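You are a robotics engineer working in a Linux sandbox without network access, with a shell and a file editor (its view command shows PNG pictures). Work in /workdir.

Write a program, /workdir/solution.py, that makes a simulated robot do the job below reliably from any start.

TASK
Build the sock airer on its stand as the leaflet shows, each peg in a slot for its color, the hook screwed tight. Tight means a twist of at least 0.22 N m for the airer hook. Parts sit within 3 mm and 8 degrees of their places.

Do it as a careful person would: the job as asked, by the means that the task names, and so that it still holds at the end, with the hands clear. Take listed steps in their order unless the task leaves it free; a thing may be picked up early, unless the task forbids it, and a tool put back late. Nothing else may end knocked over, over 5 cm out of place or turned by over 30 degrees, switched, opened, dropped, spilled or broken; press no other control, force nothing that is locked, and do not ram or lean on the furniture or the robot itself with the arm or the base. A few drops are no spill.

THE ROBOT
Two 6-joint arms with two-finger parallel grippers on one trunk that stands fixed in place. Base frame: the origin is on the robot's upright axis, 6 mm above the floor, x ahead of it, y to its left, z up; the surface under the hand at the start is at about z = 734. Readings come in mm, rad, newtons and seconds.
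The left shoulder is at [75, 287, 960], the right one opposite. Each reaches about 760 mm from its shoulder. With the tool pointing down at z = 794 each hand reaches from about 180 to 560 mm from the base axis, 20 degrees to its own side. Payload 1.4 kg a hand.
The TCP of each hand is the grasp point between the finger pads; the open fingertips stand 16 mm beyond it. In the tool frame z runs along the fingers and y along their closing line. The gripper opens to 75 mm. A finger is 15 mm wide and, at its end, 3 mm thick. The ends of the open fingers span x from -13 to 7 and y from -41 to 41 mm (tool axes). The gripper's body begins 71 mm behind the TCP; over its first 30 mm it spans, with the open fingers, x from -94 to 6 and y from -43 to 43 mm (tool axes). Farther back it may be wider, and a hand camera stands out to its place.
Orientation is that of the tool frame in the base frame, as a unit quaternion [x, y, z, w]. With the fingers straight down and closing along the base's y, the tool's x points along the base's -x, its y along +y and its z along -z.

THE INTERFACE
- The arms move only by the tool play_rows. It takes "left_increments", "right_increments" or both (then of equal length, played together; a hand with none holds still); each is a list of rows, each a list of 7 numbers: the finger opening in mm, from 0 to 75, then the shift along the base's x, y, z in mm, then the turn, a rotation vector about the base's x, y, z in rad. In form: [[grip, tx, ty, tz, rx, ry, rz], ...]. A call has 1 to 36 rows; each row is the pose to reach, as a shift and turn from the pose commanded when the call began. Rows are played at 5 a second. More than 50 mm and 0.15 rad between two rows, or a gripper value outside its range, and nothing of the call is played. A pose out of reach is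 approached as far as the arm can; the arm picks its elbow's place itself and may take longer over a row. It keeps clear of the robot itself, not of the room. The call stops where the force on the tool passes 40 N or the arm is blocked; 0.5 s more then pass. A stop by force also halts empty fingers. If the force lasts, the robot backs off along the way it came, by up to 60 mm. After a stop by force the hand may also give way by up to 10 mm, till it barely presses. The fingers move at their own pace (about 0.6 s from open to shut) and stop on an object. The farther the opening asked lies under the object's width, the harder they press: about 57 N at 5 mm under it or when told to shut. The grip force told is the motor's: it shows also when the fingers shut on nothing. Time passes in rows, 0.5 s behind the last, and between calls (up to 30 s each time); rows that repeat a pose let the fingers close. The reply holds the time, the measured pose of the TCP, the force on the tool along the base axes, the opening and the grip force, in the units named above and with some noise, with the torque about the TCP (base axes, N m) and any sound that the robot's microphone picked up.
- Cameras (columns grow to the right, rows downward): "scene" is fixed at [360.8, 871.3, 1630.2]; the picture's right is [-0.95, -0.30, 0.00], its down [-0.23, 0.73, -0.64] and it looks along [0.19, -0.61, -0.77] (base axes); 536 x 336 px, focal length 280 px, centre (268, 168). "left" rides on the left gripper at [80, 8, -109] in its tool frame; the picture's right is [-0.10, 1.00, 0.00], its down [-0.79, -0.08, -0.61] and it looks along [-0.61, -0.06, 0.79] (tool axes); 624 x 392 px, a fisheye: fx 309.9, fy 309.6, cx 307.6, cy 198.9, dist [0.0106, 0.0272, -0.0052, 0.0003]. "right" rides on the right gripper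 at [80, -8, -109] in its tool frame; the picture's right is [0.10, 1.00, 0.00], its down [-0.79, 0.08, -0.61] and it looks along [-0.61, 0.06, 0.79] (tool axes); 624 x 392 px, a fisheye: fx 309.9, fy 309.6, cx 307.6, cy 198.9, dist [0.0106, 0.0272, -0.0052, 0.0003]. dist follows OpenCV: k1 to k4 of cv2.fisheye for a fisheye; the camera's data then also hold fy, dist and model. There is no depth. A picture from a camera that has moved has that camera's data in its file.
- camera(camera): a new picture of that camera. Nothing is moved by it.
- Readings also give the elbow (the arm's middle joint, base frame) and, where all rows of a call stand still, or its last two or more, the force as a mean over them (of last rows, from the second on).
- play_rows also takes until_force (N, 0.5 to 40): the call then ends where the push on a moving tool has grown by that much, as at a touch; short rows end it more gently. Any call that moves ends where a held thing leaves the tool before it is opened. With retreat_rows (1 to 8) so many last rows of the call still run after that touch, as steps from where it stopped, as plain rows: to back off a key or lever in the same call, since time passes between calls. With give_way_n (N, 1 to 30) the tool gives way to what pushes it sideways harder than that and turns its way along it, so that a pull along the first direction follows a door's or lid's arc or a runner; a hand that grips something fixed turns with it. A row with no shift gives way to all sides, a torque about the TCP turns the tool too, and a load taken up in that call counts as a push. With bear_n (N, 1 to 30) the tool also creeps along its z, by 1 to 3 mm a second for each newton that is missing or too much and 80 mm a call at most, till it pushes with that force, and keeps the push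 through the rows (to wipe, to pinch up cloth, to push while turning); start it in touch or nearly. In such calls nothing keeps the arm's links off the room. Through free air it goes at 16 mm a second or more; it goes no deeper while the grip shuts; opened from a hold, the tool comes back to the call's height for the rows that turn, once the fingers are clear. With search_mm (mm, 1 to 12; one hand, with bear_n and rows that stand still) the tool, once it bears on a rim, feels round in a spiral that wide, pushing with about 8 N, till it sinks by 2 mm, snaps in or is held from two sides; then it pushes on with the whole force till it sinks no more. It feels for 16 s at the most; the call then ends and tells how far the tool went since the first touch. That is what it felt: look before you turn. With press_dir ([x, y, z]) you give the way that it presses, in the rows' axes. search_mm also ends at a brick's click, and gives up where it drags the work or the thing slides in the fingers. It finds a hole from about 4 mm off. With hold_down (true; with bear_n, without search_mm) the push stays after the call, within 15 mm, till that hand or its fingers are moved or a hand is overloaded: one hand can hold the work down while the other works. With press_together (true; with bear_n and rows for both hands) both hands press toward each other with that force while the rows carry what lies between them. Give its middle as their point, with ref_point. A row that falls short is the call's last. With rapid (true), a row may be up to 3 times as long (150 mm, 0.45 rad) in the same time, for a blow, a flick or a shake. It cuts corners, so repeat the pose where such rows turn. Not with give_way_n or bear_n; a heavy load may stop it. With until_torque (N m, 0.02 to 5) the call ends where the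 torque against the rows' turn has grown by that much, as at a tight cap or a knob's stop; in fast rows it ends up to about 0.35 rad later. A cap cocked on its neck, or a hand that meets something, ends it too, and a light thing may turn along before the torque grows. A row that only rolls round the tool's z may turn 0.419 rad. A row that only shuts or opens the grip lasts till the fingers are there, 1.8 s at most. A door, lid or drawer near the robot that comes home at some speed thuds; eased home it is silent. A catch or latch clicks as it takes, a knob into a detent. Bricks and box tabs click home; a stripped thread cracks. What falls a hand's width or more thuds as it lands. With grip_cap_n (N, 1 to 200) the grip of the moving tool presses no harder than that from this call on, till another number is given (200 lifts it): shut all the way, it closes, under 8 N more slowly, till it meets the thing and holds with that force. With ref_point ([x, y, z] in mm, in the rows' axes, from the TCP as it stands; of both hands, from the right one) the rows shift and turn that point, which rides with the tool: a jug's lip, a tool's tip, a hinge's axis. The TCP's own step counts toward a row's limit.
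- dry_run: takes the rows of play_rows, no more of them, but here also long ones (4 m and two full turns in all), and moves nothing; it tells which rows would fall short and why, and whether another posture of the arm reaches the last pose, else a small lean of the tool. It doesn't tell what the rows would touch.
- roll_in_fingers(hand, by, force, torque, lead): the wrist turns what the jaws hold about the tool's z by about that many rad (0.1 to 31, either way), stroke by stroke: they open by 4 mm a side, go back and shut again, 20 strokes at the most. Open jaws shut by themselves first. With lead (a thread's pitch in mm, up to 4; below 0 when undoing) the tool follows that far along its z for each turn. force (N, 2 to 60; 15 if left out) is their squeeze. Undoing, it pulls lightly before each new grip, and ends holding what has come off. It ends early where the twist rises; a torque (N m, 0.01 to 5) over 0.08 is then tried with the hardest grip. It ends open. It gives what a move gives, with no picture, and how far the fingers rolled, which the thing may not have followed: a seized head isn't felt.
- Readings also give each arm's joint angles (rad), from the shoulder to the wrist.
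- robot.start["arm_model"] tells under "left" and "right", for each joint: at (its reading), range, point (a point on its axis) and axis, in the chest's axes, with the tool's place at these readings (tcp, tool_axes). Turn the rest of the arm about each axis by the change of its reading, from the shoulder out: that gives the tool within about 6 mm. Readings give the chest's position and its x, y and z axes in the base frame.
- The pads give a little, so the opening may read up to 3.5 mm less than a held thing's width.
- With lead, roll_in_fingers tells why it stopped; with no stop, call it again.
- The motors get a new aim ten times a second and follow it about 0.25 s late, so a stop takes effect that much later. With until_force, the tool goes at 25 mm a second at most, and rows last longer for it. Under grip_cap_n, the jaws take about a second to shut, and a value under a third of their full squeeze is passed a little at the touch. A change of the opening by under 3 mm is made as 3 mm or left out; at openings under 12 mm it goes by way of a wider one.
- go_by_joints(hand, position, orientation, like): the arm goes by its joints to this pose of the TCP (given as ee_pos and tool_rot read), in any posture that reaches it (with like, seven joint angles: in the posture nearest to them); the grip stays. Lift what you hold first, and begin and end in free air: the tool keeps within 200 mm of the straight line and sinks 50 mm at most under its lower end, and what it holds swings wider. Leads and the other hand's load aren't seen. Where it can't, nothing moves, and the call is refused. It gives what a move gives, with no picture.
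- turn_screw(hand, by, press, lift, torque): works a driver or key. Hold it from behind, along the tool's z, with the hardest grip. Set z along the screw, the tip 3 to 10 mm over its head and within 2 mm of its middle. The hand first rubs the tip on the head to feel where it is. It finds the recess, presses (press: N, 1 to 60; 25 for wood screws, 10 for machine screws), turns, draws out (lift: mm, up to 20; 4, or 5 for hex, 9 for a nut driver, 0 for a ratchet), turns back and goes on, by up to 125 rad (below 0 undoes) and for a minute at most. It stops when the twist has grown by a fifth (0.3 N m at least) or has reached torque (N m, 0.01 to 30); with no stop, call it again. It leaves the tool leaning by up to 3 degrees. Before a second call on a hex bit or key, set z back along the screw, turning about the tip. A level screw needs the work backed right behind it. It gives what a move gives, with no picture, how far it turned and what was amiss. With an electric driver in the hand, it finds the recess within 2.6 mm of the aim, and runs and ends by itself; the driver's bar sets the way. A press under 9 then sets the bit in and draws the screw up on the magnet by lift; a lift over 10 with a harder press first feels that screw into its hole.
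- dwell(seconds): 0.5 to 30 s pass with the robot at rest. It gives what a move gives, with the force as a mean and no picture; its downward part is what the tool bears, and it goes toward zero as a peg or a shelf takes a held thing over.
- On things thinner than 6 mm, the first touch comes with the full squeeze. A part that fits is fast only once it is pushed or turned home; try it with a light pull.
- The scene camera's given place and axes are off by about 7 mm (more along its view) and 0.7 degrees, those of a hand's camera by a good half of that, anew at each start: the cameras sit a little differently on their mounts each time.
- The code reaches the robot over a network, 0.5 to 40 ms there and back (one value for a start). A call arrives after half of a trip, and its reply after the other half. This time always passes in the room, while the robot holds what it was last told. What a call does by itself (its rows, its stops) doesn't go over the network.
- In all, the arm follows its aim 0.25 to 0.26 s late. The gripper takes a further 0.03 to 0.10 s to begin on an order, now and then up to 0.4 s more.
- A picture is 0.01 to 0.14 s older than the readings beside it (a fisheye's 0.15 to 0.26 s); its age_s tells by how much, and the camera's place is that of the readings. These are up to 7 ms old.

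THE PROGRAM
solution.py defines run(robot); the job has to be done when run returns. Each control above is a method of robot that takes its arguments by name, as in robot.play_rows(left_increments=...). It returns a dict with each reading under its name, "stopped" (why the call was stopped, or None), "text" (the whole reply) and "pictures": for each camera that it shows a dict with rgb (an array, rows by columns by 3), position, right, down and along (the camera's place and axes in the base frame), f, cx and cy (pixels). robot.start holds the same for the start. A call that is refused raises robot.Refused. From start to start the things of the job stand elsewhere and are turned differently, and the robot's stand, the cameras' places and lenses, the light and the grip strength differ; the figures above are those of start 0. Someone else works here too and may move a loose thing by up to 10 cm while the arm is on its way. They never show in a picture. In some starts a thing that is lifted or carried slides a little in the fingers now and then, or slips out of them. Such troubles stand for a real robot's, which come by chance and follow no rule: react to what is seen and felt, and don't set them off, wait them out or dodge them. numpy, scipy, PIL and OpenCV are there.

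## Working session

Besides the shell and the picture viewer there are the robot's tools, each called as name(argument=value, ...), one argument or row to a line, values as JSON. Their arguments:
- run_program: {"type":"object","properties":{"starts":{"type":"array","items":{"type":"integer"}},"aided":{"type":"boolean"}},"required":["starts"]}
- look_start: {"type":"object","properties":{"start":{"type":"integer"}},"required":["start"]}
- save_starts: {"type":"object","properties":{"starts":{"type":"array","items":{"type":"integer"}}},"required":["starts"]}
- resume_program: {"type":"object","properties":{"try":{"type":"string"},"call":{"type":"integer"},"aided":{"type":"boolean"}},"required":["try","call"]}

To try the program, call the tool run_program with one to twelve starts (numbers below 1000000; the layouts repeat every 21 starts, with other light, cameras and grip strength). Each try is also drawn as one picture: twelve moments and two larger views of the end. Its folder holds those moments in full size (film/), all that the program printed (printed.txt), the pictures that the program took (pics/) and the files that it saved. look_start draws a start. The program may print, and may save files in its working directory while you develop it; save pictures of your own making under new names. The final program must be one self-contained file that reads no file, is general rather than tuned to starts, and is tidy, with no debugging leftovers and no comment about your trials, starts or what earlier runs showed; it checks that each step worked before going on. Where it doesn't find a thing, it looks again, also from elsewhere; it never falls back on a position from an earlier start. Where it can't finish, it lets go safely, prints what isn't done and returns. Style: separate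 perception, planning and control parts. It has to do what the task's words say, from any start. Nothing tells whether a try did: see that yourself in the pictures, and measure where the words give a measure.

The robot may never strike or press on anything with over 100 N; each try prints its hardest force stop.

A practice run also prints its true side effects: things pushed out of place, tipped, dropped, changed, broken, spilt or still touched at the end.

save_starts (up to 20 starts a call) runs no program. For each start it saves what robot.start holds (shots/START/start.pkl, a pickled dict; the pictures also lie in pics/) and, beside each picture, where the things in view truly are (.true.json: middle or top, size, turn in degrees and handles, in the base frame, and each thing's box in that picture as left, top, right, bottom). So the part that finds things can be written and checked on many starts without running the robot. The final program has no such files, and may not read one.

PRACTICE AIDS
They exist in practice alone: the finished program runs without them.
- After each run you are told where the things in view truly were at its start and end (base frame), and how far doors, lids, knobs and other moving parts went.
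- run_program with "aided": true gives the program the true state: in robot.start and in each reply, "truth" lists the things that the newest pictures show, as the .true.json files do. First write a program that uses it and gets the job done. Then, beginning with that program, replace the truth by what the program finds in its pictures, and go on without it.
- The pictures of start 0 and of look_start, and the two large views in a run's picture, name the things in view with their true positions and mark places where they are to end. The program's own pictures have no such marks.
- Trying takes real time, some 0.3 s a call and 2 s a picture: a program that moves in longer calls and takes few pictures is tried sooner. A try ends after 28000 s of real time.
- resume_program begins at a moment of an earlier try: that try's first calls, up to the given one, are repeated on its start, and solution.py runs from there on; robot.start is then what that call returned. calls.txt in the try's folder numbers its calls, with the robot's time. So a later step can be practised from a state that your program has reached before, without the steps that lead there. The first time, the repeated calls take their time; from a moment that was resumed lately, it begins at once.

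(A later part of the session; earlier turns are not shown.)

View /workdir/v/m.png

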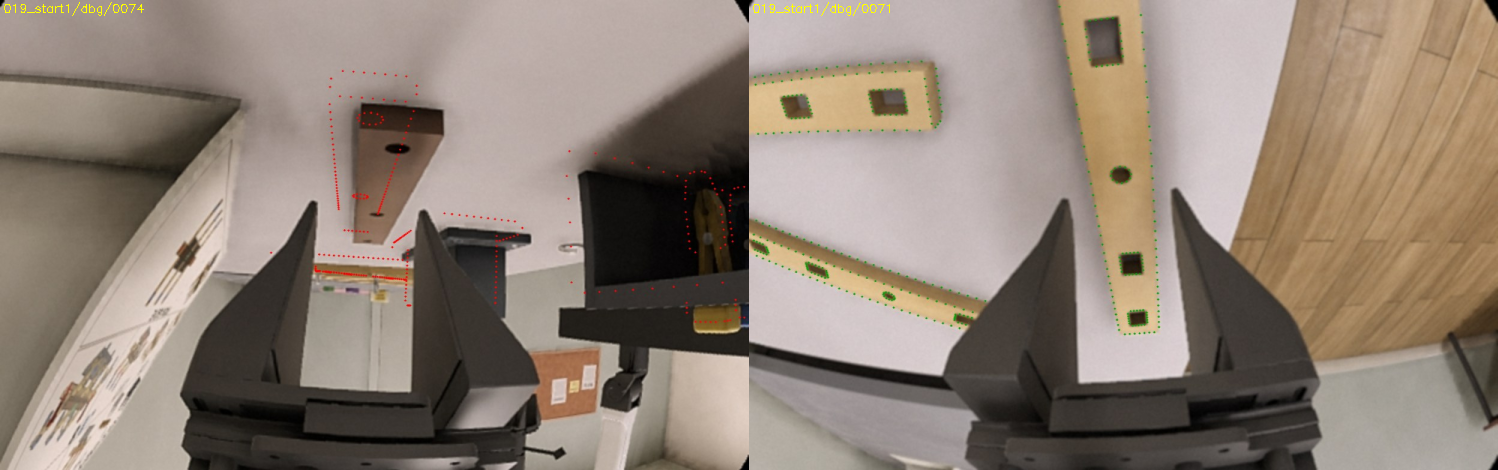

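```bash
cd /workdir && ls && wc -l src/*.py && cat solution.py && cat harness.py exp.py lg.sh dev.py
```

```text
__pycache__
ba.pkl
ba.py
cal0.pkl
dbg.py
dev.py
exp.py
geo.py
harness.py
kinfit.py
kinfit2.py
kinfit3.py
lay.py
lg.sh
lib0.py
meas.py
mont.py
ns.py
off.py
pics
runs
sfm.py
shots
solution.py
src
start0
t1.py
t10.py
t11.py
t12.py
t13.py
t14.py
t15.py
t16.py
t17.py
t18.py
t19.py
t2.py
t20.py
t3.out
t3.py
t4.py
t5.py
t6.py
t7.py
t8.py
t9.py
v
w0.pkl
   89 src/a_geometry.py
  166 src/b_shapes.py
  186 src/c_arm.py
  186 src/d_pictures.py
  314 src/e_world.py
  262 src/f_detect.py
  117 src/g_space.py
  156 src/h_grasps.py
  134 src/j_control.py
  243 src/k_scout.py
  106 src/l_worker.py
   73 src/m_builder.py
 2032 total
import sys
sys.path.insert(0,'/workdir')
from exp import *
def run(robot):
    J,rob=begin(robot,Builder);W=J.world
    J.survey();checkpoint(J,rob,'survey');verbose(rob)
    sp=lambda:W.placed(J.stand,SPINE_SEAT)
    for b in J.bars:
        if J.in_the_way(b): J.carry_out(J.route([b],J.seats(J.stand,SPINE_SEAT@BAR_SEATS[0],33),True)[0])
    if J.in_the_way(J.cover): J.carry_out(J.route([J.cover],J.seats(J.stand,SPINE_SEAT@COVER_SEAT,21),True)[0])
    checkpoint(J,rob,'cleared')
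    J.deliver([J.hook],lambda:J.standing_stops(J.hook));checkpoint(J,rob,'stood')
    J.deliver([J.spine],lambda:J.seats(J.stand,SPINE_SEAT,22));bars=list(J.bars)
    for seat,d in zip(BAR_SEATS,(33,22,22)): bars.remove(J.deliver(bars,lambda:J.seats(J.spine,seat,d)))
    checkpoint(J,rob,'bars')
    J.deliver([J.cover],lambda:J.seats(J.spine,COVER_SEAT,21));checkpoint(J,rob,'cover')
"""development only"""
import sys,os,time,pickle,io,types,glob
os.environ['OMP_NUM_THREADS']='1';os.environ['OPENBLAS_NUM_THREADS']='1'
import numpy as np,cv2
np.set_printoptions(precision=1,suppress=True,linewidth=200)
A=types.ModuleType('airer');sys.modules['airer']=A
for f in sorted(glob.glob('/workdir/src/*.py')): exec(compile(open(f).read(),f,'exec'),A.__dict__)
SH={'BAR':A.BAR,'SPINE':A.SPINE,'COVER':A.COVER,'STAND':A.STAND,'RACK':A.RACK,'HOOK':A.HOOK,**{'P%d'%k:v for k,v in A.PEGS.items()}}
class Rob:
    def __init__(s,robot,calls=0): s.truth=None;s.r=robot;s.start=robot.start;s.Refused=robot.Refused;s.calls=calls;s.last=robot.start
    def __getattr__(s,n):
        def f(**k):
            s.calls+=1;r=getattr(s.r,n)(**k)
            if n!='camera': s.last=r
            if n=='camera': s.pic=r['pictures'][k['camera']];s.truth=r.get('truth')
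            extra=[l for l in r['text'].split('\n') if not l.startswith(('time_s','left_','right_','chest')) and l.strip() and 'joints allow' not in l]
            if n!='camera' and (r.get('stopped') or extra): log('  call',s.calls,n,r.get('stopped'),' | '.join(extra)[:300])
            return r
        return f
LOG=open('log.txt','a') if os.getcwd()!='/workdir' else sys.stdout
def log(*a): print(*a,file=LOG,flush=True)
def dump(obj,path,light=False):
    class P(pickle.Pickler):
        def persistent_id(s,o):
            if isinstance(o,A.Shape): return [k for k,v in SH.items() if v is o][0]
            if isinstance(o,Rob): return 'robot'
            if light and isinstance(o,A.TopView): return 'none'
    P(open(path,'wb')).dump(obj)
def load(path,robot=None):
    class U(pickle.Unpickler):
        def persistent_load(s,k): return robot if k=='robot' else SH.get(k)
    return U(open(path,'rb')).load()
def overlay(W,view,rgb,zoom=2):
    im=cv2.resize(rgb[...,::-1],None,fx=zoom,fy=zoom,interpolation=cv2.INTER_CUBIC);c=W.camera(view);sol={b:W.solid(b) for b in W.bodies}
    for b in W.bodies:
        e=view.picture.predict_edges(c,sol[b],sol.values());s=view.support.get(b)
        col=(0,0,255) if s is None or not s.good else (255,0,255) if isinstance(b.parent,A.Arm) else (0,160,0)
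        for p in e.pixel: cv2.circle(im,tuple((((p+0.5)*zoom-0.5)*8).astype(int)),9,col,-1,cv2.LINE_AA,3)
    return im
NAMES={'spine':'airer spine','cross bar':'cross bar','cover strip':'cover strip','peg':'peg','hook':'hook','stand':'stand'}
def versus(W,truth):
    if isinstance(truth,dict): truth=truth.get('things',[])
    out=[];pegs=[]
    for b in W.bodies:
        c=A.apply(W.pose_of(b),W.scale*(b.shape.low+b.shape.high)/2)
        T=[t for t in truth if NAMES.get(b.name,'?') in t['name'] and 'centre' in t]
        if not T: continue
        t=min(T,key=lambda t:A.norm(c-t['centre']));d=c-t['centre']
        if A.norm(d)>25: continue
        if b.name=='peg' and b.parent is not None and getattr(b.parent,'name','')=='rack': pegs.append(d);continue
        out.append('%s%s%s'%(b.name[:5],'*' if isinstance(b.parent,A.Arm) else '',d))
    return ' '.join(out)+(' rackpegs%s'%np.mean(pegs,0) if pegs else '')
def install(job,rob):
    os.makedirs('dbg',exist_ok=True);look=A.Scout.look;observe=A.Scout.observe;state={}
    def look2(J,h):
        v=look(J,h);W=J.world
        if J.top is not None: dump((W,v.arm,v.posture,rob.pic),'dbg/%04d.pkl'%rob.calls);state['before']={b:A.inv(W.camera(v))@W.pose_of(b) for b in W.bodies}
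        return v
    def observe2(J,h,*bodies):
        r=observe(J,h,*bodies);W=J.world;v=h.view;before=state['before']
        cv2.imwrite('dbg/%04d.jpg'%rob.calls,overlay(W,v,rob.pic['rgb']),[1,88])
        log('  look',rob.calls,v.arm.side[0],'' if r else 'BAD','%.2f'%A.Support.pooled(v.support.values()).share,' '.join('%s%s:%d/%.2f/%d/%.2f d%.1f'%(b.name[:5],'*' if isinstance(b.parent,A.Arm) else '',s.count,s.share,s.cross_count,s.cross_share,A.norm(A.difference(A.inv(W.camera(v))@W.pose_of(b),before[b])[:3])) for b,s in v.support.items() if b in W.bodies and (b in bodies or isinstance(b.parent,A.Arm) or (not s.good and s.count>25 and b.name!='peg'))))
        if rob.truth: log('    truth',versus(W,rob.truth))
        return r
    A.Scout.look=look2;A.Scout.observe=observe2
A.note=log
def checkpoint(job,rob,name):
    dump((job,rob.calls),'ck_%s.pkl'%name);log('checkpoint',name,'call',rob.calls,'cpu %.0f'%time.process_time())
def begin(robot,cls,ck=None):
    rob=Rob(robot)
    if ck: job,rob.calls=load(ck,rob)
    else: job=cls(rob)
    install(job,rob);return job,rob
import sys
sys.path.insert(0,'/workdir')
from harness import *
globals().update({k:v for k,v in A.__dict__.items() if not k.startswith('_') and k!='run'})
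U=np.r_[1,1,1,DEG,DEG,DEG]
def verbose(rob):
    play=Hand.play
    def play2(h,aims,**k):
        t=h.reply['time_s'];r=play(h,aims,**k);log('   play',rob.calls,len(aims),'%.1fs'%(h.reply['time_s']-t),'tool',h.tool[:3,3],'f',h.exerted([0,1,2]),'tw %.2f/%.2f'%(h.twist,-h.reply[h.side+'_ft_torque'][2]),'F',np.array(h.reply[h.side+'_ft_force']),'gap',h.gap,k or '',r or '');return r
    Hand.play=play2
#!/bin/bash
# lg.sh run from to
f=$(ls -d /workdir/runs/$1*|head -1)/log.txt
awk -v a=${2:-0} -v b=${3:-99999} '{ if ($1=="play"||$1=="look"||$1=="call") n=$2; if (n>=a && n<=b) print }' $f | sed 's/  */ /g; s/\[ /[/g; s/array//g; s/ \]/]/g' | cut -c1-${4:-190}
import glob,pickle,time,sys
def build(parts='abcdefghijklm'):
    return '\n\n'.join(open(f).read().rstrip()+'\n' for f in sorted(glob.glob('/workdir/src/*.py')) if f.split('/')[-1][0] in parts)
```

```bash
cd /workdir && cat src/a_geometry.py src/b_shapes.py src/c_arm.py
```

```text
import functools
import itertools
import math
from dataclasses import dataclass, field

import cv2
import numpy as np
from scipy.spatial import ConvexHull
from scipy.spatial.transform import Rotation

# =============================================================================
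# Geometry. Lengths are in mm, angles in rad; a pose is a 4 x 4 matrix.
# =============================================================================

DEG = math.pi / 180
X, Y, Z = np.eye(3)
DOWN = np.diag([-1.0, 1.0, -1.0])


def unit(v):
    v = np.asarray(v, float)
    return v / (np.linalg.norm(v, axis=-1, keepdims=True) + 1e-12)


def skew(v):
    return np.array([[0, -v[2], v[1]], [v[2], 0, -v[0]], [-v[1], v[0], 0]])


def rot(w):
    """Rotation matrix of a rotation vector."""
    angle = math.sqrt(w[0] * w[0] + w[1] * w[1] + w[2] * w[2])
    if angle < 1e-9:
        return np.eye(3)
    k = skew(w) / angle
    return np.eye(3) + math.sin(angle) * k + (1 - math.cos(angle)) * (k @ k)


def rotvec(r):
    return Rotation.from_matrix(r).as_rotvec()


def pose(p=(0, 0, 0), r=None):
    t = np.eye(4)
    t[:3, 3] = p
    if r is not None:
        t[:3, :3] = r
    return t


def flat_pose(p, yaw):
    return pose(p, rot(Z * yaw))


def inv(t):
    return pose(-t[:3, :3].T @ t[:3, 3], t[:3, :3].T)


def apply(t, points):
    return np.asarray(points, float) @ t[:3, :3].T + t[:3, 3]


def shifted(t, d):
    return pose(t[:3, 3] + d, t[:3, :3])


def nudged(t, d):
    """The pose shifted by d[:3] and turned by d[3:] about its own origin, in world axes."""
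    return pose(t[:3, 3] + d[:3], rot(d[3:]) @ t[:3, :3])


def difference(a, b):
    """The nudge that takes pose b to pose a."""
    return np.r_[a[:3, 3] - b[:3, 3], rotvec(a[:3, :3] @ b[:3, :3].T)]


def yaw_of(t):
    return math.atan2(t[1, 0], t[0, 0])


def wrap(angle, period=2 * math.pi):
    return (angle + period / 2) % period - period / 2


def norm(v):
    return float(np.linalg.norm(v))


def grid(*axes):
    return np.array(list(itertools.product(*axes)), float).T
# =============================================================================
# The kit. Sizes are those of a kit of scale 1; the scale is measured at run time.
# =============================================================================

TABLE, WOOD, BROWN, DARK, STEEL, YELLOW, BLUE, RED, GREEN = range(9)


def corners(lo, hi):
    return np.array(list(itertools.product(*zip(lo, hi))), float)


def ring(radius, z, sides=12):
    a = np.arange(sides) * 2 * math.pi / sides
    return np.c_[radius * np.cos(a), radius * np.sin(a), np.full(sides, z)]


class Shape:
    """Convex pieces for hiding and collisions, and edge samples for fitting pictures.

    An edge sample is a row: point, tangent, the two face normals, rounding radius (-1: a hole's rim), material.
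    """

    def __init__(self):
        self.pieces, self.planes, self.material, self.edges = [], [], [], []

    def solid(self, points, material):
        hull = ConvexHull(points)
        self.pieces.append(hull.points)
        self.planes.append(np.unique(hull.equations.round(6) + 0.0, axis=0))
        self.material.append(material)
        return hull

    def edge(self, a, b, face_a, face_b, material, radius=0.0, spacing=4.0):
        a, b = np.array(a, float), np.array(b, float)
        count = int(max(1, min(40, round(norm(b - a) / spacing))))
        inset = radius * (np.array(face_a) + face_b)
        for t in (np.arange(count) + 1) / (count + 1):
            self.edges.append([*(a + t * (b - a) - inset), *unit(b - a), *face_a, *face_b, radius, material])

    def outline(self, points, material, radius=0.0, spacing=4.0):
        hull = ConvexHull(points)
        normals = hull.equations[:, :3]
        for i, (triangle, neighbours) in enumerate(zip(hull.simplices, hull.neighbors)):
            for k, j in enumerate(neighbours):
                if i < j and normals[i] @ normals[j] < 0.9995:
                    a, b = hull.points[np.delete(triangle, k)]
                    trim = radius * unit(b - a)
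                    self.edge(a + trim, b - trim, normals[i], normals[j], material, radius, spacing)

    def add(self, points, material, radius=0.0, spacing=4.0):
        self.solid(points, material)
        self.outline(points, material, radius, spacing)

    def slotted_strip(self, length, height, slots):
        half, side, (sx, sy) = length / 2, STRIP_WIDTH / 2, np.array(SLOT) / 2
        self.outline(corners((-half, -side, 0), (half, side, height)), WOOD)
        cuts = [-half] + [x + d for x in slots for d in (-sx, sx)] + [half]
        for a, b in zip(cuts[::2], cuts[1::2]):
            self.solid(corners((a, -sy, 0), (b, sy, height)), WOOD)
        for s in (-1, 1):
            self.solid(corners((-half, s * sy, 0), (half, s * side, height)), WOOD)
            for x in slots:
                self.edge((x - sx, s * sy, height), (x + sx, s * sy, height), Z, -s * Y, WOOD, spacing=3.5)
                self.edge((x + s * sx, -sy, height), (x + s * sx, sy, height), Z, -s * X, WOOD, spacing=2.5)

    def hole(self, x, z, radius, material, up=1):
        for out in ring(1, 0):
            self.edges.append([*(radius * out + (x, 0, z)), -out[1], out[0], 0, *(up * Z), *-out, -1.0, material])

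    def pin(self, x, bottom, top):
        self.solid(corners((x - PIN_RADIUS, -PIN_RADIUS, bottom), (x + PIN_RADIUS, PIN_RADIUS, top)), STEEL)

    def boxes(self):
        return [(piece.min(0), piece.max(0)) for piece in self.pieces]

    def done(self, *bounds):
        """Bounds are the few boxes that the arms keep clear of."""
        most = max(map(len, self.planes))
        self.planes = np.array([p[np.arange(most) % len(p)] for p in self.planes])
        self.low, self.high = np.vstack(self.pieces).min(0), np.vstack(self.pieces).max(0)
        self.bounds = np.array(bounds or [(self.low, self.high)], float)
        self.material, self.edges = np.array(self.material), np.array(self.edges, float).reshape(-1, 14)
        return self


STRIP_WIDTH, SLOT, PIN_RADIUS = 28.0, (18.0, 12.2), 4.0
BAR_LENGTH, BAR_HEIGHT, INNER_SLOT, OUTER_SLOT = 270.0, 12.0, 60.0, 115.0
SPINE_LENGTH, SPINE_HEIGHT, SPINE_BLOCKS, END_SLOT, NOTCH_PITCH, NOTCH_WIDTH = 336.0, 14.0, 22.0, 148.0, 100.0, 29.4
SIDE_PIN_TOP, STUD_TOP = 36.0, 47.0
COVER_LENGTH, COVER_HEIGHT = 228.0, 10.0
POST_PITCH, POST_TOP, POST_PIN_TOP = 50.0, 75.0, 97.0
RACK_SIZE, RACK_PITCH = (216.0, 200.0, 66.0), (54.0, 50.0)
RACK_PEGS = ((YELLOW, BLUE, YELLOW, BLUE), (BLUE, RED, BLUE, YELLOW), (YELLOW, BLUE, YELLOW, BLUE), (None, None, RED, YELLOW))
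CAP, PEG_REACH = (22.0, 16.0, 14.0), 60.0
KNOB_RADIUS, KNOB_HEIGHT, KNOB_TOP, WIRE_RADIUS = 15.0, 15.2, 20.3, 2.0
WIRE = np.array([(0, 0, 22), (0, 0, 33)] + [(16 * math.cos(a), 0, 55 + 16 * math.sin(a)) for a in np.linspace(-35, 190, 8) * DEG])


def make_bar():
    shape = Shape()
    shape.slotted_strip(BAR_LENGTH, BAR_HEIGHT, (-OUTER_SLOT, -INNER_SLOT, INNER_SLOT, OUTER_SLOT))
    shape.hole(0, BAR_HEIGHT, 4.5, WOOD)
    return shape.done()


def make_spine():
    shape, side = Shape(), STRIP_WIDTH / 2
    shape.slotted_strip(SPINE_LENGTH, SPINE_HEIGHT, (-END_SLOT, END_SLOT))
    for s in (-1, 1):
        for a, b in ((NOTCH_WIDTH / 2, NOTCH_PITCH - NOTCH_WIDTH / 2), (NOTCH_PITCH + NOTCH_WIDTH / 2, 124)):
            shape.add(corners((s * a, -side, SPINE_HEIGHT), (s * b, side, SPINE_BLOCKS)), WOOD, spacing=6)
        shape.hole(s * POST_PITCH, SPINE_BLOCKS, 4.4, WOOD)
        shape.pin(s * NOTCH_PITCH, SPINE_HEIGHT, SIDE_PIN_TOP)
    shape.pin(0, SPINE_HEIGHT, STUD_TOP)
    return shape.done(((-SPINE_LENGTH / 2, -side, 0), (SPINE_LENGTH / 2, side, SPINE_HEIGHT)),
                      *[box for box in shape.boxes() if box[0][2] == SPINE_HEIGHT])


def make_cover():
    shape = Shape()
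    shape.add(corners((-COVER_LENGTH / 2, -STRIP_WIDTH / 2, 0), (COVER_LENGTH / 2, STRIP_WIDTH / 2, COVER_HEIGHT)), BROWN)
    for x in (-NOTCH_PITCH, 0, NOTCH_PITCH):
        shape.hole(x, COVER_HEIGHT, 4.5, BROWN)
    return shape.done()


def make_stand():
    shape = Shape()
    shape.add(corners((-85, -40, 0), (85, 40, 10)), DARK, 1.0, 7)
    for x in (-POST_PITCH, POST_PITCH):
        shape.add(corners((x - 15, -25, 0), (x + 15, 25, POST_TOP)), DARK, 1.0, 5)
        shape.pin(x, POST_TOP, POST_PIN_TOP)
    return shape.done(*shape.boxes())


def make_rack():
    shape, (x, y, z) = Shape(), np.array(RACK_SIZE) * (0.5, 0.5, 1)
    shape.add(corners((-x, -y, z - 10), (x, y, z)), DARK, spacing=10)
    for s in (-1, 1):
        shape.add(corners((s * x, -y, 0), (s * (x - 8), y, z - 10)), DARK, spacing=14)
    return shape.done()


def make_peg(colour):
    """Its origin is under the cap, where it rests on a slot."""
    shape, (x, y, z) = Shape(), np.array(CAP) * (0.5, 0.5, 1)
    shape.add(corners((-x, -y, 0), (x, y, z)), colour, 2.0, 3.5)
    shape.add(np.r_[corners((-8, -5, -45), (8, 5, 0)), corners((-4, -5, -PEG_REACH), (4, 5, -PEG_REACH + 1))], colour)
    return shape.done(*shape.boxes())


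def make_hook():
    """Its origin is in the knob's open face; the loop lies in the x-z plane."""
    shape = Shape()
    shape.add(np.r_[ring(KNOB_RADIUS, 0), ring(KNOB_RADIUS, KNOB_HEIGHT), ring(10, KNOB_TOP)], GREEN, spacing=3.5)
    shape.hole(0, 0, 4.2, GREEN, up=-1)
    blob = WIRE_RADIUS * np.r_[np.eye(3), -np.eye(3)]
    for a, b in zip(WIRE[:-1], WIRE[1:]):
        shape.solid(np.r_[a + blob, b + blob], STEEL)
    return shape.done(shape.boxes()[0], (WIRE.min(0) - WIRE_RADIUS, WIRE.max(0) + WIRE_RADIUS))


BAR, SPINE, COVER, STAND, RACK, HOOK = make_bar(), make_spine(), make_cover(), make_stand(), make_rack(), make_hook()
PEGS = {colour: make_peg(colour) for colour in (YELLOW, BLUE, RED)}
RACK_SLOTS = [(np.array([(i - 1.5) * RACK_PITCH[0], (j - 1.5) * RACK_PITCH[1], RACK_SIZE[2]]), colour)
              for j, row in enumerate(RACK_PEGS) for i, colour in enumerate(row) if colour]
# =============================================================================
# The arm: kinematics as read, and the errors that lie between reading and truth.
# =============================================================================

HANDS = ('left', 'right')
MOVING_JOINTS = [0, 1, 3, 4, 5, 6]
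ELBOW_MIN = 0.33
STIFFNESS = np.array([80.0, 80.0, 80.0, 10.0, 10.0, 10.0])  # N m per rad that the command leads by
FRICTION_LEAD = np.array([3.5, 10.0, 8.0, 6.0, 6.0, 3.5]) * 1e-3

# The error terms of one arm, and how large each may be before anything has been seen.
BASE, OFFSET, SAG, PLAY, BACKLASH, MOUNT, DRIFT = (slice(a, b) for a, b in (
    (0, 6), (6, 12), (12, 18), (18, 24), (24, 30), (30, 36), (36, 42)))
ERROR_SIGMA = np.r_[[10, 10, 10], np.array([1.0, 1.0, 1.0]) * DEG,
                    np.array([1.5, 2, 2, 2.5, 2.5, 2.5]) * DEG,
                    np.array([0, 0.12, 0.3, 0.5, 0.5, 0.3]) * DEG,
                    np.array([0, 0, 0, 0.1, 0.15, 0.1]) * DEG,
                    np.array([0.1, 0.04, 0.04, 0.05, 0.08, 0.08]) * DEG,
                    [3.5, 3.5, 3.5], np.array([0.4, 0.4, 0.4]) * DEG,
                    [0.7, 0.7, 0.7], np.array([0.13, 0.13, 0.13]) * DEG]


def turns(axis, angles):
    """Rotation matrices about one of the coordinate axes."""
    r = np.zeros(np.shape(angles) + (3, 3))
    i, j = (axis + 1) % 3, (axis + 2) % 3
    r[..., axis, axis] = 1
    r[..., i, i] = r[..., j, j] = np.cos(angles)
    r[..., j, i] = np.sin(angles)
    r[..., i, j] = -r[..., j, i]
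    return r


class Arm:
    """A swivel, three pitch joints in one plane, a wrist yaw and a roll. The right arm mirrors the left.

    Places in the arm's plane are complex numbers: reach + 1j * height.
    """

    def __init__(self, start, side):
        model = start['arm_model'][side]
        self.side = side
        self.sign = 1 if side == 'left' else -1
        mirror = np.array([1, self.sign, 1])
        self.mirror = np.outer(np.r_[mirror, 1], np.r_[mirror, 1])
        at, axes, points, limits = (np.array(model[k])[MOVING_JOINTS] for k in ('at', 'axis', 'point', 'range'))
        points = points + start['chest position']
        self.low, self.high = limits.T.copy()
        self.low[2] = ELBOW_MIN
        wrist = points[4] + axes[4] * ((points[5] - points[4]) @ axes[4])
        self.to_wrist = np.array(model['tool_axes']) @ (wrist - model['tcp'] - start['chest position']) * mirror
        self.foot = points[0] * (1, 1, 0)
        radial = np.array([math.cos(at[0]), -self.sign * math.sin(at[0]), 0])
        chain = np.array([complex((p - self.foot) @ radial, p[2]) for p in (*points[1:4], wrist)])
        self.shoulder = chain[0]
        self.links = np.diff(chain) * np.exp(1j * np.cumsum(at[1:4]))
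        self.errors = np.zeros(len(ERROR_SIGMA))
        self.camera_mount = None

    def chain(self, q):
        """Shoulder, elbow, fore wrist and wrist in the base frame."""
        links = self.links * np.exp(-1j * np.cumsum(q[..., 1:4], -1))
        places = self.shoulder + np.cumsum(np.concatenate([0 * links[..., :1], links], -1), -1)
        swivel = -self.sign * q[..., :1]
        return self.foot + np.stack([places.real * np.cos(swivel), places.real * np.sin(swivel), places.imag], -1)

    def fk(self, q):
        q = np.asarray(q, float)
        t = np.zeros(q.shape[:-1] + (4, 4))
        t[..., :3, :3] = (turns(2, -q[..., 0]) @ turns(1, q[..., 1:4].sum(-1) - math.pi)
                          @ turns(0, q[..., 4] - math.pi / 2) @ turns(2, q[..., 5]) @ DOWN)
        t[..., :3, 3] = self.chain(q)[..., 3, :] * (1, self.sign, 1) - t[..., :3, :3] @ self.to_wrist
        t[..., 3, 3] = 1
        return t * self.mirror

    def ik(self, t):
        """Joint angles for tool poses. Beyond reach the elbow's angle falls under its limit."""
        t = t * self.mirror
        r = t[..., :3, :3]
        wrist = t[..., :3, 3] + r @ self.to_wrist - self.foot * (1, self.sign, 1)
        swivel = np.arctan2(wrist[..., 1], wrist[..., 0])
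        r = turns(2, -swivel) @ r
        pitch = math.pi - np.arctan2(r[..., 0, 2], -r[..., 2, 2])
        lean = np.arcsin(np.clip(r[..., 1, 2], -1, 1))
        r = turns(0, -lean) @ turns(1, math.pi - pitch) @ r @ DOWN
        span = np.hypot(wrist[..., 0], wrist[..., 1]) + 1j * wrist[..., 2] - self.shoulder - self.links[2] * np.exp(-1j * pitch)
        a, b = np.abs(self.links[:2])
        cosine = (np.abs(span) ** 2 - a * a - b * b) / (2 * a * b)
        elbow = np.arccos(np.clip(cosine, -1, 1)) + np.angle(self.links[1] / self.links[0]) - np.maximum(cosine - 1, 0)
        shoulder = np.angle((self.links[0] + self.links[1] * np.exp(-1j * elbow)) / span)
        return np.stack([-swivel, shoulder, elbow, pitch - shoulder - elbow, lean + math.pi / 2,
                         np.arctan2(r[..., 1, 0], r[..., 0, 0])], -1)

    def jacobian(self, q):
        """The tool's shift in m and turn in rad for each rad of each joint."""
        t = self.fk(q + np.r_[np.zeros((1, 6)), 1e-5 * np.eye(6)])
        spin = t[1:, :3, :3] @ t[0, :3, :3].T
        return np.c_[(t[1:, :3, 3] - t[0, :3, 3]) / 1000, spin[:, 2, 1], spin[:, 0, 2], spin[:, 1, 0]].T * 1e5

    def lead_for(self, q, force, twist=0.0):
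        """By how much the command has to lead for the tool to exert a force, and a twist about the upright."""
        return self.jacobian(q).T @ np.r_[force, 0, 0, twist] / STIFFNESS

    def loads(self, q):
        """Roughly what gravity loads each joint with, in N m."""
        shoulder, elbow, fore, wrist = np.moveaxis(self.chain(q), -2, 0)
        t = self.fk(q)
        hand = t[..., :3, 3] + t[..., :3, :3] @ (-35, 0, -90)
        frame = turns(2, -self.sign * q[..., 0])
        yaw_axis = self.sign * (frame @ turns(1, q[..., 1:4].sum(-1) - math.pi))[..., 0]

        def moment(axis, point, masses):
            lever = sum(mass * (place - point) for mass, place in masses)
            return 9.81e-3 * (lever[..., 0] * axis[..., 1] - lever[..., 1] * axis[..., 0])

        masses = [(1.4, (shoulder + elbow) / 2), (1.0, (elbow + fore) / 2), (0.4, fore), (0.4, wrist), (0.8, hand)]
        return np.stack([0 * q[..., 0], moment(frame[..., 1], shoulder, masses), moment(frame[..., 1], elbow, masses[1:]),
                         moment(frame[..., 1], fore, masses[3:]), moment(yaw_axis, wrist, masses[4:]),
                         moment(-self.sign * t[..., :3, 2], wrist, masses[4:])], -1)

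    def joint_errors(self, q, last_way, errors):
        loads = self.loads(q)
        return (errors[..., OFFSET] + errors[..., SAG] * loads + errors[..., PLAY] * np.tanh(loads / 0.05)
                - errors[..., BACKLASH] * last_way)

    def base_error(self, errors):
        centre = self.foot + Z * self.shoulder.imag
        return pose(centre + errors[BASE][:3], rot(errors[BASE][3:])) @ pose(-centre)

    def true_tool(self, q, last_way=0, errors=None):
        """Where the tool truly is when the joints read q."""
        errors = self.errors if errors is None else errors
        q = np.asarray(q, float)
        t = self.base_error(errors) @ self.fk(q + self.joint_errors(q, last_way, errors))
        t[..., :3, 3] += errors[DRIFT][:3]
        t[..., :3, :3] = rot(errors[DRIFT][3:]) @ t[..., :3, :3]
        return t

    def readings_for(self, t, last_way=0):
        """What the joints read when the tool truly is at t."""
        t = np.array(t)
        t[..., :3, 3] -= self.errors[DRIFT][:3]
        t[..., :3, :3] = rot(-self.errors[DRIFT][3:]) @ t[..., :3, :3]
        true = self.ik(inv(self.base_error(self.errors)) @ t)
        return true - self.joint_errors(true - self.errors[OFFSET], last_way, self.errors)

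    def slack(self, q):
        """How far the joints stay inside their ranges."""
        return np.minimum(q - self.low, self.high - q).min(-1)

    def mount(self, errors=None):
        """The camera's pose in the tool frame."""
        return nudged(self.camera_mount, (self.errors if errors is None else errors)[MOUNT])

    def joints_from(self, reply):
        """The joint readings, sharpened by the reading of the TCP."""
        q = np.array(reply[self.side + '_joint angles'])[MOVING_JOINTS]
        jacobian = 1000 * self.jacobian(q)[:3]
        miss = reply[self.side + '_ee_pos'] - self.fk(q)[:3, 3]
        return q + jacobian.T @ np.linalg.solve(jacobian @ jacobian.T + 1e5 * np.eye(3), miss)


# The gripper in the tool frame. A finger's outline as the camera sees it: x, y beyond the pad, z.
FINGER_OUTLINE = np.array([(-84, 3.5, -66), (-33, 0.7, -18), (-6, 0, 14), (5.5, 0, 15.3), (6.8, 2.4, 13.5),
                           (7.3, 6.6, -14), (7, 22, -50), (7, 25.5, -66)])
FULL_GAP = 75.0


def finger_outline(side, gap, steps=6):
    along = np.linspace(0, len(FINGER_OUTLINE) - 1, steps * (len(FINGER_OUTLINE) - 1) + 1)
    points = np.stack([np.interp(along, range(len(FINGER_OUTLINE)), column) for column in FINGER_OUTLINE.T], 1)
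    return (points + Y * gap / 2) * (1, side, 1)


@functools.lru_cache(64)
def gripper_balls(gap):
    """Balls (x, y, z, radius) that stand for the gripper's fingers, body and camera."""
    balls = []
    for z in (14, 10, 5, 0, -6, -13, -21, -30, -40, -52, -66):
        front, back = np.interp(z, (-66, -18, 14), (-82, -31, -4.5)), np.interp(z, (-66, 0, 14), (0, 5, 4))
        radius = np.interp(z, (-66, -50, -14, 14), (14, 12, 3.8, 1.5))
        for x in np.linspace(front, back, 2 + int((back - front) / (radius + 3))):
            balls += [(x, side * (gap / 2 + radius), z, radius) for side in (-1, 1)]
    balls += [(x, y, -84, 16) for x in (-82, -63, -44, -25, -6) for y in (-36, -18, 0, 18, 36)]
    balls += [(-44, 0, -122, 48), (-44, 0, -170, 42), (20, 0, -122, 16), (50, 0, -122, 16), (86, 0, -117, 27)]
    return np.array(balls)
```

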